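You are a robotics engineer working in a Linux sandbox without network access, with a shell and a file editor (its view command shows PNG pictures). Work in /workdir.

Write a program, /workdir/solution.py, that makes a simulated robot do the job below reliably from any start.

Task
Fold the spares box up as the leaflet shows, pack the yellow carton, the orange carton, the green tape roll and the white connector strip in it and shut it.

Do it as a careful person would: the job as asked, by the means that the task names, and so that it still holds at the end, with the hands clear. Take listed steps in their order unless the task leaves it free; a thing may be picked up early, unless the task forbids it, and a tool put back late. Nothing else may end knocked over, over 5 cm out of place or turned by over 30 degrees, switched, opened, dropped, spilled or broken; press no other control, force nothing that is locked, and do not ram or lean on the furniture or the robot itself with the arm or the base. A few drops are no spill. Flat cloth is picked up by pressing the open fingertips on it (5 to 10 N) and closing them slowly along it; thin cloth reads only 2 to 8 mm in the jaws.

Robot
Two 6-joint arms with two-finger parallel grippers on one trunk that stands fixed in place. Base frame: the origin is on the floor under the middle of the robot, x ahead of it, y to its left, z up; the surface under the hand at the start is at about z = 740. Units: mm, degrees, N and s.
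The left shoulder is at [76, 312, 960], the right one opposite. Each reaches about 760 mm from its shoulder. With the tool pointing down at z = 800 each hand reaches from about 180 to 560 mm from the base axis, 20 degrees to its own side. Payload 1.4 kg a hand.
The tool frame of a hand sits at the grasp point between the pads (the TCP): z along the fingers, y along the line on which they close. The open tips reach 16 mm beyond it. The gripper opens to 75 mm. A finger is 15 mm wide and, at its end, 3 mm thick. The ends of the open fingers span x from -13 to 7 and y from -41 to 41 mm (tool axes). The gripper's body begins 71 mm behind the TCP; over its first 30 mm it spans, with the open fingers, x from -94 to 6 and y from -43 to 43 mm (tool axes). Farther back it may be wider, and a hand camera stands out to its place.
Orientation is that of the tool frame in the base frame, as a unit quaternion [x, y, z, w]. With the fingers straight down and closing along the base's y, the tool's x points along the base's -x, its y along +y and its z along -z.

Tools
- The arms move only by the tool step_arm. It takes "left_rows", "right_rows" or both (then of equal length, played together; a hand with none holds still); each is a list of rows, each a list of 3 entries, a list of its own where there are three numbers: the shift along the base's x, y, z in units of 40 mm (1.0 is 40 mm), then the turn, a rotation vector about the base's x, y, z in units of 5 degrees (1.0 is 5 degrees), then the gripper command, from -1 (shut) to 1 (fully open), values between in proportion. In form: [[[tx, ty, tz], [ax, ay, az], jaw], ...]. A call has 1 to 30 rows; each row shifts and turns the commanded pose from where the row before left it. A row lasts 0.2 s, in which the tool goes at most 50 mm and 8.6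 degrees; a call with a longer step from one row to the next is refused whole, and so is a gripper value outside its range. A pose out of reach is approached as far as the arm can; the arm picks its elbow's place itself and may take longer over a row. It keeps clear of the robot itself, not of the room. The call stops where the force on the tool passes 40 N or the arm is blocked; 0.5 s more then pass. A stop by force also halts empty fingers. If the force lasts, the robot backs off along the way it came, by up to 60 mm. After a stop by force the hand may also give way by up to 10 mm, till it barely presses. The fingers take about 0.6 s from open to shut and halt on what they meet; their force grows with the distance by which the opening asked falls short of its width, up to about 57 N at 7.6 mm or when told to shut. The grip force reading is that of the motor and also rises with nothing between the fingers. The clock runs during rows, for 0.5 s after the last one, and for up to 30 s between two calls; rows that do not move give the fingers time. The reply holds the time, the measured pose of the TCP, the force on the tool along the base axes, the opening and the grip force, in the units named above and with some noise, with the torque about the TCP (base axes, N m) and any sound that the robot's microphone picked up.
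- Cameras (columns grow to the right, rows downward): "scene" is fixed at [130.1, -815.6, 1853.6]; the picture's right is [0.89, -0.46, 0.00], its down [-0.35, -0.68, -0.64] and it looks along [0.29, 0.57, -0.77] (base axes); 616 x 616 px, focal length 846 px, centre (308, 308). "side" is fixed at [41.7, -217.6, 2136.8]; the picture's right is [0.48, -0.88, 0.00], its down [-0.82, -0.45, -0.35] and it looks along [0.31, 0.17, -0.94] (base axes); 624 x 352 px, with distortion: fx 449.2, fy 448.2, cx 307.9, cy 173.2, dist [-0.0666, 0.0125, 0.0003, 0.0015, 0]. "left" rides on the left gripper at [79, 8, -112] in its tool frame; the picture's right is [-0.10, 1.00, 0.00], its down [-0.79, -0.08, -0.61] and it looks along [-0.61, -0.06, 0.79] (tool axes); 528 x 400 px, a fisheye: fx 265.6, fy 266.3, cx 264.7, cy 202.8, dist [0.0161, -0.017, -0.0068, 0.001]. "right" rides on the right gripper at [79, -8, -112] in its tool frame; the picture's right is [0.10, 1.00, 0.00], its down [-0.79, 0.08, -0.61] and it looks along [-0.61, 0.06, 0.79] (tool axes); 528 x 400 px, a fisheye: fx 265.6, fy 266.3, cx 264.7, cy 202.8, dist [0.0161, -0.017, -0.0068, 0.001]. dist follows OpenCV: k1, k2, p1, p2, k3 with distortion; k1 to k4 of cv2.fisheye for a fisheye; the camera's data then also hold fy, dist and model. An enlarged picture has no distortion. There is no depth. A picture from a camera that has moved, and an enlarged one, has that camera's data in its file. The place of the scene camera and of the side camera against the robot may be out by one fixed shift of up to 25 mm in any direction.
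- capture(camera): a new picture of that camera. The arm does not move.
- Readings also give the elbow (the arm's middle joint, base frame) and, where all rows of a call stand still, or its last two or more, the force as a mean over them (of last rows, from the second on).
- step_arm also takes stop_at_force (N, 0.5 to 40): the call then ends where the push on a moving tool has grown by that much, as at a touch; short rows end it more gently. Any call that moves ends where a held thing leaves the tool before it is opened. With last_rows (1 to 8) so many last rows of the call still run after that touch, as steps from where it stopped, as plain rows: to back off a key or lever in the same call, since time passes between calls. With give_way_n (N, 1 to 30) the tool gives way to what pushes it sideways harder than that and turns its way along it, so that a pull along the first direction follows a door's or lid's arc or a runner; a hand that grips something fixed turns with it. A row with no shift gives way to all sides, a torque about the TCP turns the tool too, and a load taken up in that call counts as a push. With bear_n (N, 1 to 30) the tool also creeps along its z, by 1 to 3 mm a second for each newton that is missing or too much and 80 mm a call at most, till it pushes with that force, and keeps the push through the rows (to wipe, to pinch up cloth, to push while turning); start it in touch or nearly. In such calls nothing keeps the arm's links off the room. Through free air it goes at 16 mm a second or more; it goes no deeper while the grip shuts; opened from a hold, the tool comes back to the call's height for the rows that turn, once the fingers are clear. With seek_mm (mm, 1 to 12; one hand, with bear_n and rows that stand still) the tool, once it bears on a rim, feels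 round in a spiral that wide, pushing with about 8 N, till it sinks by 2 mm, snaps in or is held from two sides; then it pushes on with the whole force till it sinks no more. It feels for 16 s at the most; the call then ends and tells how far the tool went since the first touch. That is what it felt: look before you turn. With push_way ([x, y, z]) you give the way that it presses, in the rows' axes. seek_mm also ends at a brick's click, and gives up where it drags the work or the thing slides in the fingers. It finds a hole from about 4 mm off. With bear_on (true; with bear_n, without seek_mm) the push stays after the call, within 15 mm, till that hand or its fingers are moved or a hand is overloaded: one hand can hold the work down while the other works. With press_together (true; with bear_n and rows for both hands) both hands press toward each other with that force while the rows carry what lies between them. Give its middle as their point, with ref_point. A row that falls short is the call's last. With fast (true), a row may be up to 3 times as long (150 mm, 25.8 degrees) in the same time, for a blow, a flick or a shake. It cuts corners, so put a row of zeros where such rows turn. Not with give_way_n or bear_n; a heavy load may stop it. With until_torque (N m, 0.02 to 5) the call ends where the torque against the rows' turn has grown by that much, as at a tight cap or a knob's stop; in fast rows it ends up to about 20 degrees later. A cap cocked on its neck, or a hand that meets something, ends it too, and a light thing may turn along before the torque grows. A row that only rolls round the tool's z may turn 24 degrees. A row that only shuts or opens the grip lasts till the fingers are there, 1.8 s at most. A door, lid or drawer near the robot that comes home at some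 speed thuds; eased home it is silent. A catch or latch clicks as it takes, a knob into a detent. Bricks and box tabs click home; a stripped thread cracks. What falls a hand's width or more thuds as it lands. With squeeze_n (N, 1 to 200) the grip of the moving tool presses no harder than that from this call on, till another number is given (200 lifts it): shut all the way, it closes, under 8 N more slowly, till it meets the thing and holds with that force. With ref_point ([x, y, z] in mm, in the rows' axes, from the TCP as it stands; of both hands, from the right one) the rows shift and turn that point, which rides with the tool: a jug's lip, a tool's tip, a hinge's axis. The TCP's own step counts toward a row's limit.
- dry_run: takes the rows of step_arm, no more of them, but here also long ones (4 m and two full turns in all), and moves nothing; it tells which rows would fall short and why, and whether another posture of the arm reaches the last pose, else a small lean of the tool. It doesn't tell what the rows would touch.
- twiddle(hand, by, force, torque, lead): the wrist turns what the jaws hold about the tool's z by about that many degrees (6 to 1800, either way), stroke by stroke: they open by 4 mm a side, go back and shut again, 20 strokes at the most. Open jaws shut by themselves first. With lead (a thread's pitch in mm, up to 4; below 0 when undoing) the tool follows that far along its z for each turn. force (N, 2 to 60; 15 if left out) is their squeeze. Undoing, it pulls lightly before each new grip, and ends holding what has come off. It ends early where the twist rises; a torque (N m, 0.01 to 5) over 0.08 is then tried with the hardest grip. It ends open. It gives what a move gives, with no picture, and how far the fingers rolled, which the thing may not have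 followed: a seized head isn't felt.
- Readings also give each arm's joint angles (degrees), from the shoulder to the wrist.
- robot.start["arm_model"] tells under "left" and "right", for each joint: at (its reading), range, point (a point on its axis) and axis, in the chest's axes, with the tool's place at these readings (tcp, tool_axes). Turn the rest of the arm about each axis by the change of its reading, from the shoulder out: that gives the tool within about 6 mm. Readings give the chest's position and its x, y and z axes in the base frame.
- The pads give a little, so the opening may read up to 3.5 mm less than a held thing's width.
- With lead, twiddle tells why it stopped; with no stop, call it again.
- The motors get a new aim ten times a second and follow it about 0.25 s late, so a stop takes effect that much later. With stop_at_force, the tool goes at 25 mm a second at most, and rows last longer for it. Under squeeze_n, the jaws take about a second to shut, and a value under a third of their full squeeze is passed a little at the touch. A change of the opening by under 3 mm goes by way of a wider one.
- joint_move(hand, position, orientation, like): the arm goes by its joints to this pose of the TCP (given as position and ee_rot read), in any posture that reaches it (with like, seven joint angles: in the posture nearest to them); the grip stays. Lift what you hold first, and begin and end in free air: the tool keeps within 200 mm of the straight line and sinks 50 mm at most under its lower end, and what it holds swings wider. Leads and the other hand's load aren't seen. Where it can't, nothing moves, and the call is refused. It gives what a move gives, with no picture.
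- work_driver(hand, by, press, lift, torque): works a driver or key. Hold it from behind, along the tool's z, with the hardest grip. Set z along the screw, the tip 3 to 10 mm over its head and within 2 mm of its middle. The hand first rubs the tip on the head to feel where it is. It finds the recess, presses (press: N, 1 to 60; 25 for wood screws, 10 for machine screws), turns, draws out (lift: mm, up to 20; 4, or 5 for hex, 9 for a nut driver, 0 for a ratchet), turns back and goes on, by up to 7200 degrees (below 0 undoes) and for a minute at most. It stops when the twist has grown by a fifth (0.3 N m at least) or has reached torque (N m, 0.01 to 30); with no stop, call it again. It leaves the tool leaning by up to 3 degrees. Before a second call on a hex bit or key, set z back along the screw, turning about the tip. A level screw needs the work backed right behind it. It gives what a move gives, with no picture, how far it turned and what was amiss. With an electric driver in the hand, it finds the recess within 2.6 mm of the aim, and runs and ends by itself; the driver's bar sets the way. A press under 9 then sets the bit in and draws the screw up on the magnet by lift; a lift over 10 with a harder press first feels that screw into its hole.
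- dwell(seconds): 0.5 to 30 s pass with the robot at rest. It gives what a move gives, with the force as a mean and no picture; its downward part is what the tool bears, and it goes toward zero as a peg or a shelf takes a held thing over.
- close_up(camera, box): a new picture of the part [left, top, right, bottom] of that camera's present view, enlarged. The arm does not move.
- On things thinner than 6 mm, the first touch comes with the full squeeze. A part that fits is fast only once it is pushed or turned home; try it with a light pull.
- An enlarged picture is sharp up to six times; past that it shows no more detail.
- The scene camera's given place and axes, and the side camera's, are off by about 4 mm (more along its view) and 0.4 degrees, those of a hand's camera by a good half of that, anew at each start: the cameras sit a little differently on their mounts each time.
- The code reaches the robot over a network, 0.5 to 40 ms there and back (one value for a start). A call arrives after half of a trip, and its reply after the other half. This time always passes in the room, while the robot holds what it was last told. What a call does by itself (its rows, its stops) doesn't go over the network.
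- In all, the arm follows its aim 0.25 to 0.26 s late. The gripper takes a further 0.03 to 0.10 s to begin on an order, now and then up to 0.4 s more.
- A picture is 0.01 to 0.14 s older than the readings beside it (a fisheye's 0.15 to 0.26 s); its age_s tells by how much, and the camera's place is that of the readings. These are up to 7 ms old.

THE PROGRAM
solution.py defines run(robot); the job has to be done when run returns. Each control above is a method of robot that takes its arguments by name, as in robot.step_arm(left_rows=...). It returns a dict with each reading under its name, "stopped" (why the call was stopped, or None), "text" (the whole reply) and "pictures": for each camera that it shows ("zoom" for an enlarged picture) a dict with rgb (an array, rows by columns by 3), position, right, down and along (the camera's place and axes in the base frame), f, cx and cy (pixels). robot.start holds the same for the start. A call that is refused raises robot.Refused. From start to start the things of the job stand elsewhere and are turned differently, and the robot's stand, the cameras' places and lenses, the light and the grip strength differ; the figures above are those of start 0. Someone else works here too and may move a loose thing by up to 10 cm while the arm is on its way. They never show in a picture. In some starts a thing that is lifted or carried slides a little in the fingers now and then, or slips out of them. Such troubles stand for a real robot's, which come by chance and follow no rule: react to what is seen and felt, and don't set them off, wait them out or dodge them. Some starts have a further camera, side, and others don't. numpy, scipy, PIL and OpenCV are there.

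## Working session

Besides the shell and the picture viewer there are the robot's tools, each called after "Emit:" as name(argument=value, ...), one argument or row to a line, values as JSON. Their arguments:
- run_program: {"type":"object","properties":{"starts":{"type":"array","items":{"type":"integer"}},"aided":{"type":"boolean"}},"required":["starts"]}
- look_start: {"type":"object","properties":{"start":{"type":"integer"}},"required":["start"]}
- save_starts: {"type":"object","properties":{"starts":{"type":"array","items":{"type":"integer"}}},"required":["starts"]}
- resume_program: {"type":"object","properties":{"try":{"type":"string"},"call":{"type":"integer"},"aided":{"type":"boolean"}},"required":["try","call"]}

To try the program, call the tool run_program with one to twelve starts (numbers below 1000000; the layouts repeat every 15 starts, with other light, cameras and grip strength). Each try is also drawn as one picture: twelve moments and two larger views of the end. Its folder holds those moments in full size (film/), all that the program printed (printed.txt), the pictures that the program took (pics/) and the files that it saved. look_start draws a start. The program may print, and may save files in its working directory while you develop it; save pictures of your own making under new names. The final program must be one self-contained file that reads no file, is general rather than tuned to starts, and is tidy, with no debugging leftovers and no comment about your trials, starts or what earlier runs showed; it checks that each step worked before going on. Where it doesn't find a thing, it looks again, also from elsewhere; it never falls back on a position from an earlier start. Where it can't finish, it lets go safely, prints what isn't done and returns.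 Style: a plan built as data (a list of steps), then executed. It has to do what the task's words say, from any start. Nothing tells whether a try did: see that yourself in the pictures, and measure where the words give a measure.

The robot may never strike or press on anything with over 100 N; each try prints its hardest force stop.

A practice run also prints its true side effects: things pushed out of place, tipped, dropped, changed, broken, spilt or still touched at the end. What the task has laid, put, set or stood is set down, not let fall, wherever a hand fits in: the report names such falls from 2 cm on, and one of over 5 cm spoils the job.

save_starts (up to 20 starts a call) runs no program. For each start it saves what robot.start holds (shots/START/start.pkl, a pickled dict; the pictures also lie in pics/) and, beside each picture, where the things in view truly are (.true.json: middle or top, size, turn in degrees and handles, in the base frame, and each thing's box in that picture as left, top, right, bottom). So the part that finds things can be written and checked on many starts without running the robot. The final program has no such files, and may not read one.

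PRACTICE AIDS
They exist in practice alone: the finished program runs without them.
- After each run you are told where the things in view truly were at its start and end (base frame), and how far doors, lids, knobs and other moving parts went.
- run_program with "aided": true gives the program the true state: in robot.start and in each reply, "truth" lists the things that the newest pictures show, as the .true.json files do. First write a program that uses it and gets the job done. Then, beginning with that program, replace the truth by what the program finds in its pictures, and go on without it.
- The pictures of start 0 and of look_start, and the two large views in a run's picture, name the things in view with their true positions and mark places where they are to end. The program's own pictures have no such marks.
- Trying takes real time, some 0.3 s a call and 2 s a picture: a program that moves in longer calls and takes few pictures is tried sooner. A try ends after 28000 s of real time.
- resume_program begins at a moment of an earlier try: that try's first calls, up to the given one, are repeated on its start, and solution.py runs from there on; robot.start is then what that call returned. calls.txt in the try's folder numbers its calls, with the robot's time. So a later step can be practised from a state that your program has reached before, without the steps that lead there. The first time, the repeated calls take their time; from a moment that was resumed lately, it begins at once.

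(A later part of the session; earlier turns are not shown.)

```bash
cd /workdir; cat src/40_vision.py
```

```text
# ---------------------------------------------------------------- pictures

# Kinds of edge: the end of a bright face, card against something else, card against card.
FACE_END, SILHOUETTE, SHADE = range(3)
Outline = namedtuple('Outline', 'panel kind worth points pixels normals')
MAT_TONES = (-0.18, -0.2, 4.7)
GRIPPER_IN_VIEW = np.array([(172, 140), (356, 140), (470, 285), (415, 400), (113, 400), (58, 285)])


class View:
    """A hand camera's picture with its colours as logarithms, taken against those of the mat."""

    def __init__(self, picture, hand, motors, way):
        self.hand, self.motors, self.way = hand, motors.copy(), way.copy()
        self.focal = np.array([picture['f'], picture['fy']])
        self.centre = np.array([picture['cx'], picture['cy']])
        self.lens = np.array([*picture['dist'][::-1], 1.0])
        chain = forward(hand, motors)
        axes = np.array([picture['right'], picture['down'], picture['along']], float).T
        self.mount = chain.rot.T @ axes, chain.rot.T @ (picture['position'] - chain.tip)
        self.rot, self.eye = axes, np.array(picture['position'], float)

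        red, green, blue = cv2.split(cv2.GaussianBlur(picture['rgb'].astype('f4'), (0, 0), 0.7) + 2)
        tones = np.log([red / green, blue / green, green + 8])
        greenish = tones[:, (abs(tones[0] + 0.2) < 0.13) & (green > 25)]
        self.warm, self.blue, self.light = tones - np.median(
            np.c_[greenish, np.transpose([MAT_TONES] * 300)], axis=1).astype('f4')[:, None, None]
        self.card = (abs(self.warm - 0.44) < 0.16) & (self.blue > -0.5) & (self.warm - self.blue > 0.39)
        self.mat = (abs(self.warm) < 0.12) & (abs(self.blue) < 0.12)
        self.brown = 2.5 * red - 1.5 * green
        grey = ((abs(self.warm - 0.21) < 0.09) & (self.blue > 0.04) | (green < 14)).astype('u1')
        self.grey = cv2.morphologyEx(grey, cv2.MORPH_OPEN, np.ones((5, 5), 'u1'))
        gripper = self.grey * cv2.fillPoly((green < 8).astype('u1'), [GRIPPER_IN_VIEW], 1)
        self.clear = (cv2.dilate(gripper, np.ones((9, 9), 'u1')) == 0).astype('f4')

    def project(self, points):
        x, y, z = np.moveaxis((points - self.eye) @ self.rot, -1, 0)
        across = np.hypot(x, y) + 1e-9
        angle = np.minimum(np.arctan2(across, z), 1.5)
        scale = angle * np.polyval(self.lens, angle * angle) / across
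        return np.stack([x * scale, y * scale], -1) * self.focal + self.centre

    @staticmethod
    def sample(image, pixels):
        return cv2.remap(image.astype('f4', copy=False), pixels.astype('f4'), None, cv2.INTER_LINEAR)

    def edge_strength(self, outline, reach):
        """How much each half-pixel step along each normal looks like that kind of edge."""
        steps = np.arange(-reach - 3, reach + 3.1, 0.5)
        line = outline.pixels[:, None] + outline.normals[:, None] * steps[:, None]
        brown, tan, light, card, clear = (self.sample(image, line) for image in (
            self.brown, self.warm - self.blue / 2, self.light, self.card, self.clear))
        strength = np.choose(outline.kind[:, None], [
            (brown[:, 4:-8] - brown[:, 8:-4]) / (abs(brown[:, 1:-11]) + 25),
            (tan[:, 3:-9] - tan[:, 9:-3]) * 0.7 * (1 - 0.6 * card[:, 12:]),
            abs(light[:, 4:-8] - light[:, 8:-4]) * card[:, 11:-1]])
        return np.maximum(strength, 0) * card[:, 1:-11] * (clear[:, 12:] > 0.99)


class Belief:
    """Kalman estimate of the blank's place and folds and of the errors of both arms."""

    PLACE, LIFT, ANGLES = slice(0, 3), slice(3, 6), slice(6, 6 + len(PANELS))
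    # Rows: joint zero, passing joint error, joint play, sag per N m, camera mount.
    ARM_MEAN = [[0] * 6, [0] * 6, [0.17, 0.12, 0.03, 0.5, 0.45, 0.95],
                [0, 0, 0, 0.9, 0.2, 0.1], [0, 0, 1, 0, 0, 0]]
    ARM_SPREAD = [[0.8, 1.5, 1.5, 2, 2, 2.5], [0.1, 0.15, 0.15, 0.35, 0.35, 0.4],
                  [0.06, 0.06, 0.04, 0.2, 0.15, 0.25], [0.01, 0.08, 0.12, 0.4, 0.3, 0.2],
                  [1.5, 1.5, 2.5, 0.3, 0.3, 0.3]]
    FIRST = {'left': ANGLES.stop, 'right': ANGLES.stop + 30}

    def __init__(self):
        mean, spread = np.ravel(self.ARM_MEAN), np.ravel(self.ARM_SPREAD)
        self.x = np.r_[np.zeros(self.ANGLES.stop), mean, mean]
        self.cov = np.diag(np.r_[15, 15, 4, 0.2, 0.1, 0.1, [0.3] * len(PANELS), spread, spread] ** 2)
        self.seen_at = {hand: np.zeros(6) for hand in SIDE}
        self.heeded = np.ones(len(PANELS), bool)

    @property
    def place(self):
        return self.x[self.PLACE].copy()

    @property
    def angles(self):
        return self.x[self.ANGLES].copy()

    def angle(self, name):
        return self.x[self.ANGLES][NUMBER[name]]

    def bend(self, name):
        """A panel's angle together with that of the narrow panel that leads to it, if any."""
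        return self.angle(name) + (name in ('inner wall', 'lid') and self.angle(PANELS[name].parent))

    def frames(self):
        return panel_frames(self.place, self.angles, self.x[self.LIFT])

    def _reset(self, index, value, spread):
        self.x[index] = value
        self.cov[index, :] = self.cov[:, index] = 0
        self.cov[index, index] = spread ** 2

    def expect_place(self, place, spread):
        for index, scale in enumerate((1, 1, 0.35)):
            self._reset(index, place[index], spread * scale)
        for index, small in zip(range(3, 6), (0.3, 0.2, 0.2)):
            self._reset(index, 0, small)

    def expect_angle(self, name, angle, spread):
        self._reset(self.ANGLES.start + NUMBER[name], angle, spread)

    def _arm(self, hand):
        return self.x[self.FIRST[hand]:][:30].reshape(5, 6)

    @staticmethod
    def _weight(chain):
        return joint_torques(chain, chain.tip + chain.rot @ (-35, 0, -146), -10 * UP)

    def joint_error(self, hand, chain, way):
        """True joint angles less the motors' readings."""
        zero, passing, play, sag, _ = self._arm(hand)
        return zero + passing - play * way + sag * self._weight(chain)

    def aim(self, view):
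        """Give the view its true camera pose."""
        error = self.joint_error(view.hand, forward(view.hand, view.motors), view.way)
        chain = forward(view.hand, view.motors + error)
        mount = self._arm(view.hand)[4]
        view.rot = chain.rot @ turn(mount[3:]) @ view.mount[0]
        view.eye = chain.tip + chain.rot @ (view.mount[1] + mount[:3])
        return chain

    def forget_posture(self, view):
        """The passing joint errors fade as the arm moves on."""
        keep = math.exp(-abs(view.motors - self.seen_at[view.hand]).max() / 25 - 0.05)
        self.seen_at[view.hand] = view.motors
        index = self.FIRST[view.hand] + np.arange(6, 12)
        self.x[index] *= keep
        self.cov[index, :] *= keep
        self.cov[:, index] *= keep
        self.cov[index, index] += (1 - keep ** 2) * np.square(self.ARM_SPREAD[1])

    def locate(self, views, spread):
        """Search far round the expected place for the one at which the blank covers most card."""
        points = np.vstack([0.85 * rim + 0.15 * rim.mean(0)
                            for rim in rim_points(panel_frames((0, 0, 0), self.angles))])[::3]
        signs = [((view.card - 0.35) * view.clear).astype('f4') for view in views]
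        random, best = np.random.default_rng(0), self.place[None]
        for view in views:
            self.aim(view)
        for scatter in (1, 0.5, 0.25, 0.12, 0.06, 0.03):
            guesses = best[random.integers(len(best), size=800)]
            guesses = np.vstack([best, guesses + scatter * spread * random.normal(0, (1, 1, 0.35), (800, 3))])
            moved = np.array([at_place(points, guess) for guess in guesses])
            score = sum(view.sample(sign, view.project(moved)).sum(1) for view, sign in zip(views, signs))
            score -= (((guesses - self.place) * (1, 1, 3) / spread) ** 2).sum(1)
            best = guesses[np.argsort(-score)[:20]]
        self.expect_place((*best[0, :2], wrap(best[0, 2])), 14)

    def outline(self, view):
        """The edge points that should show in the picture."""
        rots, shifts = frames = self.frames()
        rot, fold = rots[EDGE_PANEL], self.angles[EDGE_CREASE] * (EDGE_CREASE > 0)
        points = np.einsum('nij,nj->ni', rot[:, :, :2], EDGES[:, 1:3]) + shifts[EDGE_PANEL]
        along = np.einsum('nij,nj->ni', rot[:, :, :2], EDGES[:, 3:5])
        outward = np.cross(along, rot[:, :, 2])
        inside = np.sign(((view.eye - points) * rot[:, :, 2]).sum(1))[:, None]
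        face = rot[:, :, 2] * inside
        across = np.cross(along, view.eye - points) * inside
        across /= np.linalg.norm(across, axis=1)[:, None] + 1e-9
        breadth, cut = (across * outward).sum(1), -CARD * np.minimum((across * face).sum(1), 0)
        points += CARD / 2 * (face - outward * (np.minimum(fold, 90) / 90)[:, None] * (inside > 0))

        hidden = cast_rays(frames, view.eye, points - 2 * outward, EDGE_PANEL)[0]
        covered, backed = cast_rays(frames, view.eye, points + across * (cut + 2)[:, None], EDGE_PANEL)
        backed |= covered
        bright = (EDGE_CREASE == 0) & (face[:, 2] > 0.55) & (breadth > 0.15) & (~backed | (cut > 0.7))
        kind = np.where(bright, FACE_END, np.where(backed, SHADE, SILHOUETTE))
        points += across * (cut * (kind == SILHOUETTE) * np.where(EDGE_CREASE, 0.5, 1))[:, None]
        pixels, beyond = view.project(np.array([points, points + across]))
        normals = (view.project(points + along) - pixels)[:, ::-1] * (1, -1)
        normals *= (np.sign(((beyond - pixels) * normals).sum(1))
                    / (np.linalg.norm(normals, axis=1) + 1e-9))[:, None]
        shown = (~hidden & self.heeded[EDGE_PANEL] & ((EDGE_CREASE == 0) | (fold > 40))
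                 & ((kind != SHADE) | (breadth > 0.15)) & (view.sample(view.clear, pixels[None])[0] > 0.5))
        worth = np.where(kind == SHADE, 0.5, 1) * np.where(EDGE_CREASE, 1, np.interp(breadth, (0.08, 0.2), (0, 1)))
        return Outline(*(values[shown] for values in (EDGE_PANEL, kind, worth, points, pixels, normals)))

    def _slopes(self, view, chain, outline):
        """How far each outline point moves along its normal for a unit of each unknown."""
        moved = view.project(outline.points + 0.1 * np.eye(3)[:, None])
        pull = ((moved - outline.pixels) * outline.normals).sum(2).T / 0.1

        def about(axes, points):
            axes = np.asarray(axes) * RAD
            return np.cross(outline.points, pull) @ axes.T + pull @ np.cross(points, axes).T

        rots, shifts = self.frames()
        slopes = np.zeros((len(pull), len(self.x)))
        slopes[:, [0, 1, 3]] = pull
        slopes[:, [4, 5, 2]] = about(np.eye(3), shifts[0])
        axes = [rot @ crease_axis(panel) for rot, panel in zip(rots, PANELS.values())]
        creases = shifts + [rot[:, :2] @ panel.crease for rot, panel in zip(rots, PANELS.values())]
        slopes[:, self.ANGLES] = about(axes, creases) * CARRIED[outline.panel]
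        slopes[:, self.ANGLES.start] = 0
        joints = about(chain.axes, chain.points)
        first = self.FIRST[view.hand]
        slopes[:, first:first + 30] = -np.hstack(
            [joints, joints, -joints * view.way, joints * self._weight(chain),
             pull @ chain.rot, about(chain.rot.T, view.eye)])
        return slopes

    def _search(self, view, prior, reach=45):
        """Move to the best of many random guesses, so that the fit starts near the truth."""
        chain, outline = self.aim(view), self.outline(view)
        if len(outline.panel) < 20:
            return
        root = np.linalg.cholesky(self.cov)
        left, size, right = np.linalg.svd(self._slopes(view, chain, outline) @ root, False)
        modes = max(1, int((size > 0.8 * math.sqrt(len(left))).sum()))
        shapes, right = (left * size)[:, :modes], right[:modes]
        start = right @ np.linalg.solve(root, self.x - prior)
        strength = np.minimum(view.edge_strength(outline, reach) / 0.2, 1)
        strength[outline.kind == SHADE] *= 0.7
        random, rows = np.random.default_rng(0), np.arange(len(left))
        best = np.zeros((1, modes))
        for scatter, blur in ((1.3, 13), (0.6, 9), (0.3, 7), (0.15, 5), (0.07, 3)):
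            near = ndimage.uniform_filter1d(ndimage.maximum_filter1d(strength ** 2, blur), blur)
            guesses = best[random.integers(len(best), size=1200)]
            guesses = np.vstack([best, guesses + scatter * random.normal(size=guesses.shape)])
            columns = np.clip(np.rint(2 * (guesses @ shapes.T + reach)), 0, 4 * reach).astype(int)
            score = near[rows, columns].sum(1) - 0.7 * ((guesses + start) ** 2).sum(1)
            best = guesses[np.argsort(-score)[:25]]
        self.x = self.x + root @ right.T @ best[0]

    def _refine(self, view, prior):
        """Fit to the nearest edges; gives the information matrix after the picture."""
        known = total = np.linalg.inv(self.cov)
        for reach in (8, 5, 3, 2):
            chain, outline = self.aim(view), self.outline(view)
            if len(outline.panel) < 20:
                break
            strength = view.edge_strength(outline, reach)
            steps, rows = np.arange(-reach, reach + 0.1, 0.5), np.arange(len(strength))
            peak = (strength * np.exp(-0.5 * (steps / reach) ** 2))[:, 1:-1].argmax(1) + 1
            before, top, after = (strength[rows, peak + k] for k in (-1, 0, 1))
            offset = steps[peak] + np.clip((after - before) / (2 * top - before - after + 1e-6), -1, 1) / 4
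            slopes, offset = self._slopes(view, chain, outline)[top > 0.08], offset[top > 0.08]
            change, trust = np.zeros(len(self.x)), np.array([1, 0.6, 0.2])[outline.kind[top > 0.08]]
            for scale in np.geomspace(reach, max(0.8, reach / 4), 5):
                weight = trust * (1 + ((offset - slopes @ change) / scale) ** 2) ** -2 / (2 * max(scale, 1)) ** 2
                total = known + slopes.T * weight @ slopes
                change = np.linalg.solve(total, slopes.T * weight @ offset - known @ (self.x - prior))
            self.x = self.x + change
        return total

    def support(self, view):
        """For each panel, how many of its edge points are found, and how many should be."""
        self.aim(view)
        outline = self.outline(view)
        if not len(outline.panel):
            return np.zeros((2, len(PANELS)))
        found = view.edge_strength(outline, 1).max(1) > 0.09
        due = view.sample(view.grey, (outline.pixels - 3 * outline.normals)[None])[0] < 0.5
        due = np.maximum(found, due * np.where(outline.kind == SHADE, 0.4, 1))
        return np.array([np.bincount(outline.panel, outline.worth * counted, len(PANELS))
                         for counted in (found, due)])

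    def agreement(self, view):
        """The score less the pixels that show the mat where card should be, or card where none should be."""
        score, drawn = self.score(view), np.zeros(view.card.shape, 'u1')
        for rim in rim_points(self.frames()):
            cv2.fillPoly(drawn, [np.rint(view.project(rim)).astype('i4')], 1)
        return score - 0.004 * np.count_nonzero(np.where(drawn, view.mat, view.card))

    def score(self, view):
        found, due = self.support(view).sum(1)
        return found - 0.35 * due

    def _fit(self, view, prior):
        """The better of two searches, each refined."""
        fits = []
        for _ in range(2):
            self._search(view, prior)
            information = self._refine(view, prior)
            fits.append((self.score(view), self.x.copy(), information))
            _, best, information = max(fits, key=lambda fit: fit[0])
            self.x = best.copy()
        return information

    def _scan(self, view, expected, step):
        """Try the folds at all the angles that they can have."""
        def merit(angles):
            for name, angle in zip(expected, angles):
                self.expect_angle(name, angle, 4)
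            return self.agreement(view) - sum((abs(self.angle(name) - expected[name]) / 8) ** 1.5
                                              for name in expected)

        merit(max([expected.values(), *itertools.product(range(-6, 136, step), repeat=len(expected))], key=merit))

    def update(self, view, loose=()):
        """Take a picture in, with the loose folds at any angle. False if it doesn't match."""
        self.forget_posture(view)
        before, cov = self.x.copy(), self.cov.copy()
        prior = before.copy()
        if loose:
            expected = {name: self.angle(name) for name in loose}
            self.heeded = ~CARRIED[:, [NUMBER[name] for name in loose]].any(1)
            self._fit(view, prior)
            self.heeded[:] = True
            if len(loose) > 1:
                self._scan(view, expected, 10)
            for name in loose:
                self._scan(view, {name: expected[name]}, 2)
                prior[self.ANGLES][NUMBER[name]] = self.angle(name)
        information = self._fit(view, prior)
        found, due = self.support(view).sum(1)
        matched = found >= 30 and found >= 0.5 * due
        if matched:
            cov = np.linalg.inv(information)
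            self.cov = (cov + cov.T) / 2
        else:
            self.x, self.cov = before, cov
        self.aim(view)
        return matched

    def find_anew(self, view, loose):
        """Take a picture in after the box was handled and may have slid away."""
        self.expect_place(self.place, 14)
        if self.update(view, loose):
            return True
        self.locate([view], 50)
        return self.update(view, loose)

    def shows(self, view, names):
        found, due = self.support(view) @ CARRIED
        return all(found[NUMBER[name]] >= max(5, 0.45 * due[NUMBER[name]]) for name in names)


def find_blank(views):
    """The belief that fits the pictures best, with the flat blank lying either way round."""
    rough, fits = Belief(), []
    rough.expect_place((*np.mean([view.eye[:2] for view in views], 0), 0), 1)
    rough.locate(views, 200)
    for place in (rough.place, (*at_place(np.array([0, 137, 0]), rough.place)[:2], rough.place[2] + 180)):
        belief = Belief()
        belief.expect_place(place, 1)
        belief.locate(views, 20)
        scores = [belief.score(view) for view in sorted(views, key=lambda view: length(view.eye[:2] - place[:2]))
                  if belief.update(view)]
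        fits.append((sum(scores), len(scores), belief))
    _, count, belief = max(fits, key=lambda fit: fit[0])
    if count < 3:
        raise Failed('the blank is not to be seen')
    for view in views:
        belief.aim(view)
    return belief
```

```bash
cd /workdir; ls runs/115_start11/pics | tail -12; ls runs/115_start9/pics | grep png | tail -22; sed -n 26,60p runs/115_start11/calls.txt | cut -c1-150; cat dev/pics.py; cat dev/wrap.py
```

```text
021_right.json
021_right.png
025_right.json
025_right.png
028_right.json
028_right.png
030_right.json
030_right.png
033_right.json
033_right.png
038_right.json
038_right.png
000_left.png
000_right.png
000_scene.png
000_side.png
005_left.png
009_left.png
012_left.png
014_left.png
017_left.png
021_right.png
025_right.png
028_right.png
030_right.png
033_right.png
037_right.png
066_left.png
068_left.png
072_right.png
097_left.png
101_right.png
26 64.2 s step_arm
27 74.9 s step_arm
28 76.3 s step_arm
29 76.3 s capture
30 77.5 s step_arm
31 78.6 s step_arm
32 79.7 s step_arm
33 80.8 s step_arm
34 84.2 s step_arm
35 85.5 s step_arm
36 86.6 s step_arm
37 87.7 s step_arm
38 89.3 s step_arm
39 91.4 s step_arm
40 97.9 s dwell
41 98.8 s step_arm
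42 100.6 s step_arm
43 102.3 s step_arm
44 104.4 s step_arm
45 106.1 s step_arm
46 108.2 s step_arm
47 112.8 s step_arm
48 114.9 s step_arm
49 116.6 s step_arm
50 118.7 s step_arm
51 120.5 s step_arm
52 122.6 s step_arm
53 124.3 s step_arm
54 126.4 s step_arm
55 128.1 s step_arm
# pics.py cols size run:start:n,n ...
import sys,glob,cv2,numpy as np
cols,S=int(sys.argv[1]),int(sys.argv[2]); ims=[]
for a in sys.argv[3:]:
    r,s,ns=a.split(':')
    for n in ns.split(','):
        for f in glob.glob(f'/workdir/runs/{r}_start{s}/v{int(n):04d}_*.jpg'):
            i=cv2.resize(cv2.imread(f),(S,S*400//528),interpolation=cv2.INTER_AREA); i=(255*(i/255.)**.75).astype('u1'); cv2.putText(i,f'{s}:{n}',(3,14),0,.5,(0,255,255),1); ims.append(i)
ims+=[ims[0]*0]*(-len(ims)%cols); cv2.imwrite('/workdir/dev/a.png',np.vstack([np.hstack(ims[i:i+cols]) for i in range(0,len(ims),cols)]))
import sys,pickle,os,time,zlib
sys.path.insert(0,'/workdir/dev')
import main
from main import *
np.set_printoptions(precision=1,suppress=True,linewidth=200)
LASTV=[0]; LOG=[]; CK={}; TR={}; FRESH={}
short=lambda n:''.join(w[0] for w in n.split())
def note(r):
    if 'truth' in r:
        FRESH.clear(); FRESH.update({t['name'].replace('spares box ',''):t for t in r['truth']}); TR.update(FRESH)
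_call=Cell.call
def call(s,name,**k):
    F0=getattr(s,'F',None); r=_call(s,name,**k); s.n=getattr(s,'n',0)+1; note(r); s.last=r if name!='capture' and name!='close_up' else None; s.last and s.last.pop('pictures',0); s.F={h:np.array(r[h+'_force']) for h in SIDE} if 'left_force' in r else F0
    if name in('capture','close_up'): s.lastpic=r['pictures'].get(k['camera'])
    else:
        x=[l for l in r['text'].split('\n') if not l.startswith(('left_','right_','chest','time')) and 'joints allow' not in l and 'stops so far' not in l and 'stopped in' not in l]
        if x or r['stopped']: print('   !!',s.n,(r['stopped'] or '').replace('stopped in ','').replace(' hand)',')').split(';')[0].split('(the read')[0].replace('the force on the tool passed its limit at','force')[:70],x or '',*((F0[s.holder],s.F[s.holder]) if s.holder and r['stopped'] else ()))
    return r
Cell.call=call
def draw(rgb,B,v,S=1):
    im=cv2.resize(rgb[...,::-1],None,fx=S,fy=S,interpolation=cv2.INTER_CUBIC); B.aim(v); o=B.outline(v)
    if len(o.panel):
        f=v.edge_strength(o,1).max(1)>.09
        for p,k in zip(o.pixels,f): cv2.circle(im,tuple(int(x) for x in ((p+.5)*S-.5)*16),20,(255,255,0) if k else (0,0,255),-1,cv2.LINE_AA,4)
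    return im
_pic=Cell.picture
def picture(s,h):
    v=LASTV[0]=_pic(s,h); v.n=s.n; v.pic=s.lastpic; del s.lastpic
    if not MOCK: LOG.append(dict(n=s.n,pic=dict(v.pic,rgb=cv2.imencode('.png',v.pic['rgb'])[1]),hand=h,motors=v.motors,way=v.way,belief=pickle.dumps(s.belief),truth=dict(FRESH)))
    return v
Cell.picture=picture
_upd=Belief.update; MOCK=[]
def update(s,v,loose=()):
    if MOCK: return True
    ok=_upd(s,v,loose); LOG and LOG[-1].update(loose=loose)
    if hasattr(v,'n'):
        cv2.imwrite(f'v{v.n:04d}_{v.hand[0]}.jpg',draw(v.pic['rgb'],s,v)); s.sup=s.support(v).sum(1)
        if not ok: print('   NOFIT',v.n,s.sup)
    return ok
Belief.update=update
_shows=Belief.shows; _agr=Belief.agreement
Belief.shows=lambda s,*a:bool(MOCK) or _shows(s,*a)
Belief.agreement=lambda s,v:0 if MOCK else _agr(s,v)
def ckpt(c,tag=''):
    r=c.robot; c.robot=None; CK[c.n]=zlib.compress(pickle.dumps((c,TR)),1); c.robot=r; tag is None or (print('CK',c.n,tag) if not MOCK else print('|'+tag[5:]+'|',end=' '))
def unck(b): return pickle.loads(b if b[0]==128 else zlib.decompress(b))
def begin(robot,run=None,n=None):
    if run:
        import glob; old=pickle.load(open((glob.glob(f'/workdir/runs/{run}/ck.pkl')+glob.glob(f'/workdir/runs/{run}*/ck.pkl'))[0],'rb')); CK.update({k:v for k,v in old.items() if k<=n}); c,t=unck(old[n]); TR.update(t); c.robot=robot; c.belief.heeded=np.ones(15,bool); c.earlier=getattr(c,'earlier',None); c.letdowns=getattr(c,'letdowns',Counter()); c.handled=getattr(c,'handled',set(c.packed)); [setattr(a,'goal',a.goal._replace(lever=np.zeros(3))) for a in c.arms.values()]
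    else: c=Cell(robot); c.n=0
    robot.cell=c; note(robot.start); return c
def end(): pickle.dump(CK,open('ck.pkl','wb')); pickle.dump(LOG,open('log.pkl','wb'))
def state(c,t='',names=None):
    B=c.belief; b=FRESH.get('spares box')
    print(c.n,t,'%d,%d,%d'%tuple(B.place.round()),'/%d,%d,%d t%d'%(*b['centre'][:2],b['yaw'],b['tilt']) if b else '',' '.join('%s=%d/%s'%(short(n),round(B.angle(n)),'%d'%round(FRESH[n]['now']) if n in FRESH else '?') for n in (names or PANELS) if names or abs(B.angle(n))>3 or abs(FRESH.get(n,{}).get('now',0))>3),getattr(B,'sup',''))
def shot(c,tag,P=None,rad=170,cam='scene'):
    if MOCK: return
    import mot
    if cam in SIDE:
        v=_pic(c,cam); del c.lastpic; c.belief.aim(v); q=v.project(P); k=rad*266/length(P-v.eye)
        try: r=c.call('close_up',camera=cam,box=[int(x) for x in np.clip([q[0]-k,q[1]-k,q[0]+k,q[1]+k],0,[528,400]*2)]); cv2.imwrite(f'v{c.n:04d}_s{tag}.jpg',r['pictures']['zoom']['rgb'][...,::-1])
        except c.robot.Refused: print('no view',q)
        return
    p=c.fixed[cam]; P=np.r_[c.belief.place[:2],770] if P is None else P
    r=c.call('close_up',camera=cam,box=[int(x) for x in mot.zbox(p,P,rad)]); cv2.imwrite(f'v{c.n:04d}_s{tag}.jpg',r['pictures']['zoom']['rgb'][...,::-1])
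def load(run):
    L=pickle.load(open(f'/workdir/runs/{run}/log.pkl','rb'))
    for l in L: l['pic']['rgb']=cv2.imdecode(l['pic']['rgb'],1)
    return L
VERB=[0]
_follow=Cell.follow
def follow(s,h,legs,place):
    out=[]
    def spy():
      for leg in legs:
        yield leg
        a=s.arms[OTHER[h] if leg.helping else h]; d=(a.pose().tip-a.goal.tip)@rz(place[2]); gf=s.last[a.hand+'_gripper_force'] if s.last else 0
        if VERB[0]>1 and not MOCK:
            seen={}
            for cam in VERB[1:] or ['scene']: shot(s,cam[:2],np.r_[place[:2],790]+rz(place[2])[:,1]*AT[0],VERB[0],cam); seen.update(FRESH)
            FRESH.update(seen)
        if leg.pause!=SETTLE and (VERB[0] or leg.pause): out.append('g%.0f%s%s'%(a.gap,'/%.0fN'%gf if VERB[0] else '','(%d,%d,%d)'%tuple(d.round())+('F%d,%d,%d'%tuple((a.goal.force@rz(place[2])).round()) if 'most' in leg.options else '') if VERB[0] else '')+''.join(' %s%.0f'%(short(n),FRESH[n]['now']) for n in getattr(s,'watch',[]) if n in FRESH)+(' T%d'%FRESH['spares box']['tilt'] if FRESH.get('spares box',{}).get('tilt',0)>2 else ''))
    try: _follow(s,h,spy(),place)
    finally: MOCK or print(s.n,' ',h[0],' | '.join(out),end='\n' if VERB[0] else ' ')
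Cell.follow=follow; AT=[0]
_co=Cell._carry_out
NCO=[99999]
def co(s,ch,goal=None):
    NCO[0]-=1
    if NCO[0]<0: raise StopIteration
    s.watch=list(ch.way.folds); s.watch=LID[:3] if 'lid' in s.watch else FRONT+SIDES if len(s.watch)==2 and 'wall top' in ch.way.moves else FRONT[:3] if set(FRONT[:3])&set(s.watch) else s.watch
    print('[%s %s m%.0f%s]'%(ch.hand[0],short(next(iter(ch.way.folds))) if goal is None else 'slide %d,%d,%d'%tuple(goal),ch.way.merit,' held' if ch.hold else ''),end=' '); r=_co(s,ch,goal); MOCK or ckpt(s,None); return r
Cell._carry_out=co
_insp=Cell.inspect
def inspect(s,h):
    _insp(s,h)
    if not MOCK: state(s,'seen',getattr(s,'watch',0) or ['lid']); v=LASTV[0]; cv2.imwrite(f'v{v.n:04d}_{h[0]}.jpg',draw(v.pic['rgb'],s.belief,v))
Cell.inspect=inspect
_look=Cell.look
Cell.look=lambda s,*a,**k:bool(MOCK) or _look(s,*a,**k)
def fmt(p): return ','.join('%d'%x for x in np.round(p))
def tp(n): return fmt([*TR[n]['centre'][:2],TR[n]['yaw']])+' z%d t%d'%(TR[n]['centre'][2],TR[n].get('tilt',0)) if n in FRESH else '?'
_pu=main.pick_up
def pu(c,g):
    print('[%s pick %s t%d l%d s%d]'%(g.hand[0],g.name[:5],*g[2:]),end=' '); r=_pu(c,g); MOCK or print(c.n,r,'gap',c.arms[g.hand].gap,fmt(c.loose.get(g.name,[0]*3)),'/',tp(g.name),end=' '); return r
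main.pick_up=pu
_sd=main.set_down
def sd(c,g,goal,box):
    print('->','box' if box else 'table',fmt(goal),end=' '); _sd(c,g,goal,box)
    if MOCK: SIM[g.name]=(np.array(goal,float),box)
    else: print(c.n,fmt(c.belief.place*box+rz(c.belief.place[2]*box)@goal),'/',tp(g.name))
main.set_down=sd; SIM={}
_rec=main.recover
def rec(c):
    print('\nFAILED at',c.n,sys.exc_info()[1])
    if STOP or MOCK: raise StopIteration
    _rec(c)
main.recover=rec; STOP=[]
def quiet(robot,*a,**k):
    import contextlib,traceback
    with open('trace.txt','w') as f, contextlib.redirect_stdout(f):
        try: go(robot,*a,**{'verb':{i:[1] for i in range(20)},**k})
        except Exception: print('UNDONE crash',traceback.format_exc()[-600:].replace('\n','|'))
    T=open('trace.txt').read(); print(re.findall(r'CK \d+ step \d+',T)[-1:],*re.findall(r'(?:FAILED|UNDONE).*',T),sep='\n')
def go(robot,run=None,n=None,last=99,verb={},first=None):
    c=begin(robot,run,n); t=time.time()
    if not run: c.fixed={k:{a:b for a,b in v.items()} for k,v in robot.start['pictures'].items() if k in('scene','side')}; c.step=0
    if first is not None: c.step=first
    try:
        for k in range(c.step,min(last+1,len(PLAN))):
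            VERB[:]=verb.get(k,[0]); r=attempt(c,PLAN[k]); c.step=k+1
            if r: print('UNDONE',k,r); break
            if k==0 and not MOCK: state(c,'survey',['lid']); print({n[0]:fmt(p) for n,p in c.loose.items()})
            ckpt(c,'step %d'%k+(' %.0fs'%(time.time()-t) if MOCK else '')); t=time.time()
    except StopIteration: pass
    finally: end()
    return c
def sync(c,sp=1.5):
    if MOCK: return
    for n in list(PANELS)[1:]:
        if n in FRESH: c.belief._reset(6+NUMBER[n],FRESH[n]['now'],sp)
def cheat():
    def look(s,h,loose=(),astray=0):
        v=s.picture(h); sync(s); LOG and LOG[-1].update(all=dict(TR)); s.belief.update(v); LOG and LOG[-1].update(loose=loose); return True
    Cell.look=look
def why(c,hand,way,place):
    fr=panel_frames(place,c.belief.angles); out=[]; now={}
    for leg in way.legs:
        h=OTHER[hand] if leg.helping else hand
        for p in ([leg.poses[0]] if h not in now else [])+[leg.poses[-1]]:
            p=placed(p,place); q,m=inverse(h,p.tip,p.rot); b=now[h]=arm_balls(h,q,p.gap); body=b[b[:,3]>6]; o=np.array([n not in way.touches for n in PANELS])
            pc=np.where(o,panel_clearance(fr,b[b[:,2]>758]),99); lim=np.minimum(q-JOINT_LOW,JOINT_HIGH-q)
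            d={('q%d'%(lim.argmin()+1) if lim.min()==m else 'far'):m,'shelf':shelf_clearance(b),'obst':c.room_round(b,c.loose),'edge':c.table.margin(b[b[:,2]<749])-3,'table':(body[:,2]-body[:,3]).min()-740,short(list(PANELS)[pc.argmin()]):pc.min()}
            if len(now)>1: d['arms']=clearance(*now.values())
            k=min(d,key=d.get); out.append('%s:%s%d'%(h[0],k+'=',d[k]))
    return ' '.join(out)

EACH={}
_work=Arm.work
def work(a,*p,**k):
    try: _work(a,*p,**k)
    finally:
        c=a.cell
        if EACH and not MOCK and getattr(c,'watch',0):
            place=c.belief.place; gf=c.last[a.hand+'_gripper_force'] if c.last else 0; d=(a.pose().tip-a.goal.tip)@rz(place[2]); EACH['k']=EACH.get('k',0)+1
            if EACH['k']>0 and EACH['k']%EACH.get('every',1)==0:
                shot(c,'e',np.r_[place[:2],790]+rz(place[2])[:,1]*AT[0],110,EACH['cam'])
                g=(a.goal.tip+a.goal.rot@a.goal.lever-np.r_[place[:2],740])@rz(place[2])
                print(c.n,'@%s'%fmt(g[1:]),'g%.0f/%.0f'%(a.gap,gf),'d'+fmt(d),'F'+fmt(a.goal.force@rz(place[2])),' '.join('%s%.0f'%(short(n),FRESH[n]['now']) for n in c.watch if n in FRESH))
Arm.work=work

_rs=Arm.restart
def rs(a,gap):
    if hasattr(a,'aim') and not MOCK and a.cell.holder!=a.hand and abs(a.aim-a.motors).max()>2.5: print('      lag',a.hand[0],fmt(a.aim-a.motors),'mm',fmt(forward(a.hand,a.aim).tip-forward(a.hand,a.motors).tip),'q',fmt(a.motors),'g%.0f/%.0f'%(a.gap,gap))
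    _rs(a,gap)
Arm.restart=rs
```

```bash
cd /workdir; cat src/45_table.py src/50_motion.py; cat dev/mock.py
```

```text
# ---------------------------------------------------------------- the table and the spares

CELL = 5
GRID = np.stack(np.meshgrid(np.arange(150, 901, CELL), np.arange(-750, 651, CELL), TABLE,
                            indexing='ij'), -1)[:, :, 0]

# The colour tests take the tones of a View; glare makes a colour lighter and paler.
Spare = namedtuple('Spare', 'size round coloured')
SPARES = {
    'yellow carton': Spare((52, 34, 19), False, lambda warm, blue, light:
                           (abs(warm - 0.33) < 0.19) & (blue - 0.5 * light.clip(0) < -0.5)),
    'orange carton': Spare((58, 30, 18), False, lambda warm, blue, light:
                           (abs(warm + 0.55 * light.clip(-0.1) - 0.92) < 0.26) & (blue < 0.5 * light)
                           & (3 * warm + blue > 0.9) & ((warm > 0.55) | (blue > -0.06))),
    'green tape roll': Spare((47, 47, 19), True, lambda warm, blue, light:
                             (warm < 0.05) & (blue < -0.05) & (warm + blue - 0.3 * light.clip(0) < -0.27)),
    'white connector strip': Spare((60, 20, 17), False, lambda warm, blue, light:
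                                   (abs(warm - 0.21) < 0.1) & (abs(blue - 0.08) < 0.12) & (light > -0.45))}


def spare_rim(name, place, inset=0):
    """Points round the foot of a spare that lies at the place."""
    spare, angles = SPARES[name], np.arange(16) * np.pi / 8
    rim = np.c_[np.cos(angles), np.sin(angles), 0 * angles]
    if not spare.round:
        rim /= abs(rim).max(1)[:, None]
    return at_place(rim * (np.divide(spare.size, 2) - inset), place) + TABLE * UP


def spare_balls(name, place):
    radius = SPARES[name].size[2] / 2
    return np.c_[spare_rim(name, place, radius) + radius * UP, [radius] * 16]


def _overlap(view, blob, name, place):
    """How well the outline of a blob agrees with that of a spare at the place, from 0 to 1."""
    rim = spare_rim(name, place)
    hull = cv2.convexHull(view.project(np.vstack([rim, rim + SPARES[name].size[2] * UP])).astype('f4'))
    common = cv2.intersectConvexConvex(hull, blob)[0]
    return common / (cv2.contourArea(hull) + cv2.contourArea(blob) - common)


def _patches(view, name):
    """Outlines of the spare's colour, and of whatever lies on the mat and has much of that colour."""
    small = np.ones((3, 3), 'u1')
    mask = SPARES[name].coloured(view.warm, view.blue, view.light) & (view.light > -1) & (view.clear > 0)
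    mask = cv2.morphologyEx(mask.astype('u1'), cv2.MORPH_OPEN, small)
    parts, _ = ndimage.label(ndimage.binary_erosion(~view.mat, small))
    share = np.bincount(parts.ravel(), mask.ravel()) / np.bincount(parts.ravel()).clip(1)
    for image in (cv2.morphologyEx(mask, cv2.MORPH_CLOSE, small, iterations=2), (share > 0.2)[parts].astype('u1')):
        yield from cv2.findContours(image, cv2.RETR_EXTERNAL, cv2.CHAIN_APPROX_SIMPLE)[0]


def find_spare(view, name):
    """Each place at which the picture shows the spare, after how well it is seen there."""
    spare = SPARES[name]
    cells = view.project(GRID + spare.size[2] / 2 * UP)
    for contour in _patches(view, name):
        hull = cv2.convexHull(contour)
        if cv2.contourArea(hull) < 120:
            continue
        filled = cv2.fillPoly(np.zeros(view.mat.shape, 'u1'), [hull], 1)
        round_it = cv2.dilate(filled, np.ones((13, 13), 'u1')) > cv2.dilate(filled, np.ones((5, 5), 'u1'))
        covered = GRID[view.sample(filled, cells) > 0.5, :2].astype('f4')
        if (not 0.5 < len(covered) * CELL ** 2 / spare.size[0] / spare.size[1] < 3
                or (view.mat | view.card)[round_it].mean() < 0.6 or view.clear[round_it].mean() < 0.85
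                or filled[2:-2, 2:-2].sum() < filled.sum()):
            continue
        middle, sides, angle = cv2.minAreaRect(covered)
        blob = cv2.convexHull((hull + [(-0.5, 0), (0.5, 0), (0, -0.5), (0, 0.5)]).reshape(-1, 2).astype('f4'))
        start = np.array([*middle, angle + 90 * (sides[1] > sides[0])])
        fit = optimize.minimize(lambda place: -_overlap(view, blob, name, place), start, method='Nelder-Mead',
                                options={'initial_simplex': start + np.eye(4, 3) * (4, 4, 15),
                                         'xatol': 0.2, 'fatol': 0.002})
        if -fit.fun > 0.7:
            yield (-fit.fun - 0.7) * math.sqrt(cv2.contourArea(blob)), fit.x


class Table:
    """Where the table ends, and what stands on it apart from the things of the job."""

    LAYER = 10

    def __init__(self, views, rims):
        mats = [ndimage.binary_opening(view.mat, iterations=2).astype('f4') for view in views]
        free = np.array([sum(view.sample(mat, view.project(GRID + height * UP)) for view, mat in zip(views, mats))
                         > 0.5 for height in range(0, 301, self.LAYER)])
        own = np.zeros(GRID.shape[:2], 'u1')
        for rim in rims:
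            cv2.fillPoly(own, [self._cells(rim)[:, ::-1].copy()], 1)
        parts, _ = ndimage.label(ndimage.binary_opening(free[0], iterations=2) | ndimage.binary_dilation(own))
        mat = free[0] & np.isin(parts, parts[own > 0])
        top = cv2.fillPoly(np.zeros_like(own), [cv2.convexHull(cv2.findNonZero(mat.astype('u1')))], 1)
        self.depth = CELL * (ndimage.distance_transform_edt(top) - ndimage.distance_transform_edt(1 - top) - 2)
        free[0] |= (self.depth < 15) | ndimage.binary_dilation(own, iterations=3)
        free[0] = ~ndimage.binary_opening(~free[0])
        free = np.logical_or.accumulate(free)
        self.room = ndimage.distance_transform_edt(free, (self.LAYER, CELL, CELL)).clip(0, 255).astype('u1')

    @staticmethod
    def _cells(points):
        cells = np.rint((points[:, :2] - GRID[0, 0, :2]) / CELL).astype('i4')
        return np.clip(cells, 0, np.array(GRID.shape[:2], 'i4') - 1)

    def margin(self, points):
        """How far the points are inside the table's edge at least."""
        return self.depth[tuple(self._cells(points).T)].min(initial=999)

    def clearance(self, balls):
        layers = np.clip(np.rint((balls[:, 2] - TABLE) / self.LAYER).astype(int), 0, len(self.room) - 1)
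        return (self.room[(layers, *self._cells(balls).T)] - balls[:, 3]).min() - 8
# ---------------------------------------------------------------- moving the arms

# A true fingertip pose with the jaws' gap, the force to press with, and the point at which
# that force acts, from the middle of the fingertips in the tool's axes.
Pose = namedtuple('Pose', 'tip rot gap force lever', defaults=(np.zeros(3), np.zeros(3)))
Row = namedtuple('Row', 'entries aim gap number')
AIM_LOW, AIM_HIGH = JOINT_LOW + (0.5, 0.5, 16, 0.5, 0.5, 0.5), JOINT_HIGH - 0.5
LEAST_JAW_STEP = 3.05
FULL = {'squeeze_n': 200}


def between(first, second, part):
    rot = turn(rotvec(second.rot @ first.rot.T) * part) @ first.rot
    return Pose(*(a + (b - a) * part for a, b in zip(first, second)))._replace(rot=rot)


def placed(pose, place):
    """A pose of the box frame in the base frame."""
    rot = rz(place[2])
    return Pose(rot @ pose.tip + (place[0], place[1], TABLE), rot @ pose.rot, pose.gap,
                rot @ pose.force, pose.lever)


def drawn_back(pose, distance):
    """The pose moved back along the fingers."""
    return pose._replace(tip=pose.tip - distance * pose.rot[:, 2])


def pose_balls(hand, pose):
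    return arm_balls(hand, inverse(hand, pose.tip, pose.rot)[0], pose.gap)


def bearing(hand, point):
    """Direction in which a point lies from the arm's first joint."""
    return atan(point[1] - 300 * SIDE[hand], point[0] - 60)


def raised(hand, pose, height):
    """The pose at least so high over the table, leaning out as far as the arm needs."""
    tip = np.array([*pose.tip[:2], max(pose.tip[2], TABLE + height)])
    axis = rz(bearing(hand, tip))[:, 1]
    for lean in sorted(range(-60, 41, 4), key=abs):
        rot = turn(axis * lean) @ pose.rot
        q, margin = inverse(hand, tip, rot)
        if margin > 5 and shelf_clearance(arm_balls(hand, q, pose.gap)) > 8:
            return Pose(tip, rot, pose.gap)
    raise Failed(f'the {hand} hand cannot rise over {tip.round()}')


class Arm:
    """Drives one soft arm along true poses, making up for its errors and its friction."""

    def __init__(self, cell, hand, reply):
        self.cell, self.hand = cell, hand
        self.way = np.zeros(6)
        self.read(reply)
        self.restart(self.gap)

    def read(self, reply):
        rounded = np.delete(reply[f'{self.hand}_joint angles'], 2)
        rot = forward(self.hand, rounded).rot
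        self.motors = inverse(self.hand, reply[f'{self.hand}_position'] + rot @ TIP, rot)[0]
        self.gap = reply[f'{self.hand}_finger_gap']

    def restart(self, gap):
        """After a stop the robot aims at the pose that it has got to."""
        self.aim, self.last_turn = self.motors.copy(), self.motors.copy()
        self.trim, self.asked_gap = np.zeros(6), gap
        self.goal = self.pose()._replace(gap=gap)

    def resume(self):
        """A stop of the other hand ends this hand's push too, so take it up again."""
        goal = self.goal
        self.restart(self.asked_gap)
        if goal.force.any():
            self.move(goal)

    def joints(self):
        chain = forward(self.hand, self.motors)
        return self.motors + self.cell.belief.joint_error(self.hand, chain, self.way)

    def pose(self):
        return Pose(*forward(self.hand, self.joints())[:2], self.gap)

    def balls(self):
        return arm_balls(self.hand, self.joints(), self.gap)

    def _aim_for(self, pose):
        """Motor aim that brings the hand to the pose, coming from the pose before."""
        q, margin = inverse(self.hand, pose.tip, pose.rot)
        if margin < -1:
            raise Failed(f'{pose.tip.round()} is out of the {self.hand} hand\'s reach')
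        chain, error = forward(self.hand, q), self.cell.belief.joint_error
        step = q - error(self.hand, chain, 0) - self.last_turn
        step[abs(step) < 0.12] = 0
        self.trim *= np.exp(-abs(step) / 3) * (step * self.way >= 0)
        self.way = np.where(step != 0, np.sign(step), self.way)
        self.last_turn += step
        load = joint_torques(chain, pose.tip + pose.rot @ pose.lever, pose.force)
        return (q - error(self.hand, chain, self.way) + self.way * JOINT_FRICTION + self.trim
                + load / JOINT_STIFFNESS)

    def _rows(self, aims):
        """Rows that lead through (motor aim, gap) pairs, each with where it leaves the arm."""
        before, asked = self.aim, self.asked_gap
        for number, (aim, gap) in enumerate(aims + aims[-1:]):
            aim = np.clip(aim, AIM_LOW, AIM_HIGH)
            if abs(gap - asked) > LEAST_JAW_STEP or gap in (0, JAW_OPEN):
                asked = gap
            start, end = forward(self.hand, before), forward(self.hand, aim)
            count = 1 + int(max(length(end.tip - start.tip) / 44,
                                length(rotvec(end.rot @ start.rot.T)) / 8))
            for q in np.linspace(before, aim, count + 1)[1:]:
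                end = forward(self.hand, q)
                shift = end.tip - start.tip - (end.rot - start.rot) @ TIP
                entries = [(shift / 40).tolist(), (rotvec(end.rot @ start.rot.T) / 5).tolist(),
                           float(np.clip(2 * asked / JAW_OPEN - 1, -1, 1))]
                yield Row(entries, q, asked, min(number, len(aims) - 1))
                start = end
            before = aim

    def _play(self, aims, options):
        """Send (motor aim, gap) pairs to the robot. Gives how many were done before any stop."""
        rows = list(self._rows(aims))
        while rows:
            sent = [row.entries for row in rows[:30]]
            reply = self.cell.call('step_arm', **{f'{self.hand}_rows': sent}, **options)
            cut = (re.search(r'row (\d+)', reply['stopped'] or '')
                   or re.search(r'as the arm can: row (\d+)', reply['text']))
            count = min(int(cut[1]), len(sent)) if cut else len(sent)
            _, self.aim, self.asked_gap, done = rows[count - 1]
            if reply['stopped']:
                self.restart(self.asked_gap)
                self.cell.arms[OTHER[self.hand]].resume()
                return done
            rows = rows[count:]
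        return len(aims)

    def _steps(self, poses, speed, spin):
        """The way from the present goal through the poses, one pose for each row."""
        steps = []
        for start, pose in zip((self.goal, *poses), poses):
            seconds = max(length(pose.tip - start.tip) / speed,
                          length(rotvec(pose.rot @ start.rot.T)) / spin,
                          length(pose.force - start.force) / 25)
            count = max(1, math.ceil(seconds / 0.2 - 1e-6))
            steps += [between(start, pose, i / count) for i in range(1, count)] + [pose]
        return steps

    def move(self, *poses, speed=120, spin=30, jolts=0, **options):
        """Go through the poses on straight lines, going on after so many stops at most.

        The robot takes a wrist that bends far within one call for a blocked arm, so the load
        is raised over several calls. Gives False if the robot stopped short of the last pose.
        """
        while poses and jolts >= 0:
            poses = self._steps(poses, speed, spin)
            bends = [np.cross(pose.force, pose.rot[:, 2]) for pose in (self.goal, *poses)]
            count = next((i for i in range(1, len(poses)) if length(bends[i + 1] - bends[0]) > 5),
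                         len(poses))
            aims = [(self._aim_for(pose), pose.gap) for pose in poses[:count]]
            self.goal = poses[count - 1]
            done = self._play(aims, options)
            jolts -= done < count
            poses = poses[done:]
        return not poses

    def work(self, *poses, **options):
        """Move in touch with something, where a short jolt may stop the robot."""
        if not self.move(*poses, jolts=5, **options):
            raise Failed(f'the {self.hand} hand met too much force')

    def shortfall(self):
        """The force that would bring the point that presses onto its goal."""
        chain = forward(self.hand, self.joints())
        point, goal = (p.tip + p.rot @ self.goal.lever for p in (chain, self.goal))
        levers = np.cross(chain.axes, point - chain.points)
        return np.linalg.solve(levers.T / JOINT_STIFFNESS @ levers * RAD / 1000, goal - point)

    def drive(self, *poses, most, **options):
        """Go through the poses one by one, adding the force that it takes to keep to them."""
        added = self.goal.force - poses[0].force
        for pose in poses:
            self.work(pose._replace(force=pose.force + added), **options)
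            added = added + 0.7 * self.shortfall()
            added *= min(1, most / (length(added) + 1e-9))

    def settle(self, tolerance=1.2):
        """Creep onto the goal in free air."""
        for _ in range(3):
            if length(self.pose().tip - self.goal.tip) < tolerance:
                return
            miss = inverse(self.hand, self.goal.tip, self.goal.rot)[0] - self.joints()
            miss[abs(miss) < (0.08, 0.08, 0.1, 0.15, 0.2, 0.5)] = 0
            aim, way = self.aim, self.way
            self._aim_for(self.goal)
            self.way = np.where(miss != 0, np.sign(miss), way)
            self.trim = np.zeros(6)
            plain = self._aim_for(self.goal)
            self.trim = np.where(self.way == way, aim + miss - plain, -0.15 * self.way * JOINT_FRICTION)
            self._play([(plain + self.trim, self.goal.gap)] * 2, {})

    def route(self, pose, height):
        """Poses that lead over everything on the table to the given one."""
        ends = [raised(self.hand, end, height) for end in (self.goal, pose)]
        root = np.array([60, 300 * SIDE[self.hand], TABLE + height + 150])
        need = min(5, *(self.cell.room_for(self.hand, end) - 3 for end in ends))
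        for detour in ([], [end._replace(tip=0.7 * end.tip + 0.3 * root) for end in ends], [self.rest_pose()]):
            with contextlib.suppress(Failed):
                stops = [raised(self.hand, stop, height) for stop in (ends[0], *detour, ends[1])]
                joints = [inverse(self.hand, stop.tip, stop.rot)[0] for stop in stops]
                path = [raised(self.hand, Pose(*forward(self.hand, q)[:2], pose.gap), height)
                        for first, second in zip(joints, joints[1:])
                        for q in np.linspace(first, second, 2 + int(abs(second - first).max() / 6))[1:]]
                if all(self.cell.room_for(self.hand, step) >= need for step in path):
                    return [ends[0], *path, pose]
        raise Failed(f'no clear way for the {self.hand} hand')

    def travel(self, pose, height=0):
        path = self.route(pose, max(height, self.cell.safe_height()))
        if not self.move(*path, speed=200, spin=38):
            raise Failed(f'the {self.hand} hand was stopped on its way')
        true_aim = self.motors + self.way * JOINT_FRICTION
        if abs(true_aim - self.aim).max() > 2:
            self.aim = true_aim
            self.move(pose)

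    def rest_pose(self):
        return Pose(np.array([300.0, 340 * SIDE[self.hand], 950]), DOWN, self.goal.gap)

    def park(self):
        if length(self.goal.tip - self.rest_pose().tip) > 5:
            self.travel(self.rest_pose())

    def withdraw(self):
        """End any push, open the jaws a little and back away."""
        loose = self.pose()._replace(gap=min(self.gap + 20, JAW_OPEN))
        with contextlib.suppress(Failed):
            self.move(loose, loose, drawn_back(loose, 50), speed=60, jolts=3, **FULL)
        self.park()


import sys,os,json,glob,runpy; sys.path.insert(0,'/workdir/dev')
import build; build.build()
import wrap as W
from wrap import *
W.MOCK.append(1)
class Mock:
    class Refused(Exception): pass
    def __init__(s,st):
        s.start=pickle.load(open(f'/workdir/shots/{st}/start.pkl','rb')); T={}
        for f in glob.glob(f'/workdir/shots/{st}/pics/*.true.json'):
            for t in json.load(open(f))['things']: T[t['name']]=t
        s.start['truth']=list(T.values())
    def step_arm(s,**k):
        r=dict(stopped=None,text='time')
        for h,a in s.cell.arms.items():
            q=inverse(h,a.goal.tip,a.goal.rot)[0]; q=q-s.cell.belief.joint_error(h,forward(h,q),a.way); c=forward(h,q)
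            r.update({h+'_joint angles':np.insert(q,2,0),h+'_position':c.tip-c.rot@TIP,h+'_finger_gap':a.goal.gap or s.zero,h+'_force':[0,0,0],h+'_gripper_force':0})
        return r
    zero=50
    def dwell(s,**k): return s.step_arm()
    def capture(s,camera): return dict(s.step_arm(),pictures=s.start['pictures'])
_ns=Cell.note_spares
def survey(c):
    f=f'/tmp/mock/s{ST}.pkl'
    if not os.path.exists(f):
        run=[r for r in sorted(glob.glob('/workdir/runs/*_start*')) if int(r.split('start')[-1])%15==ST and os.path.basename(r)>'084'][0]
        V=[View(l['pic'],l['hand'],l['motors'],l['way']) for l in load(os.path.basename(run))[:10]]; W.MOCK.clear(); c.belief=find_blank(V); W.MOCK.append(1); _ns(c,V)
        pickle.dump((c.belief,c.loose,Table(V,rim_points(c.belief.frames())+[spare_rim(*s) for s in c.loose.items()])),open(f,'wb'))
    c.park(); c.belief,c.loose,c.table=pickle.load(open(f,'rb')); print(fmt(c.belief.place),end=' ')
PLAN[0]=PLAN[0]._replace(action=survey)
def ns(c,V):
    for n,(p,box) in SIM.items():
        if n not in c.spares(np.zeros(3)): (c.packed if box else c.loose)[n]=p
Cell.note_spares=ns; main.holds=lambda *a:True
_fs=Cell.forget_spare
def fs(c,n):
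    if n in c.loose: SIM[n]=(c.loose[n],False)
    _fs(c,n)
Cell.forget_spare=fs
os.makedirs('/tmp/mock',exist_ok=True); os.chdir('/tmp/mock')
if __name__=='__main__':
  for a in sys.argv[1:]:
    ST=int(a.strip('p'))%15; SIM.clear(); print('L%d'%ST,end=' ')
    c=go(Mock(ST)) if 'p' in a else runpy.run_path('/workdir/solution.py')['run'](Mock(ST)); print('END')
    if c: c.robot=None; pickle.dump(c,open(f'/tmp/mock/end{ST}.pkl','wb'))
```

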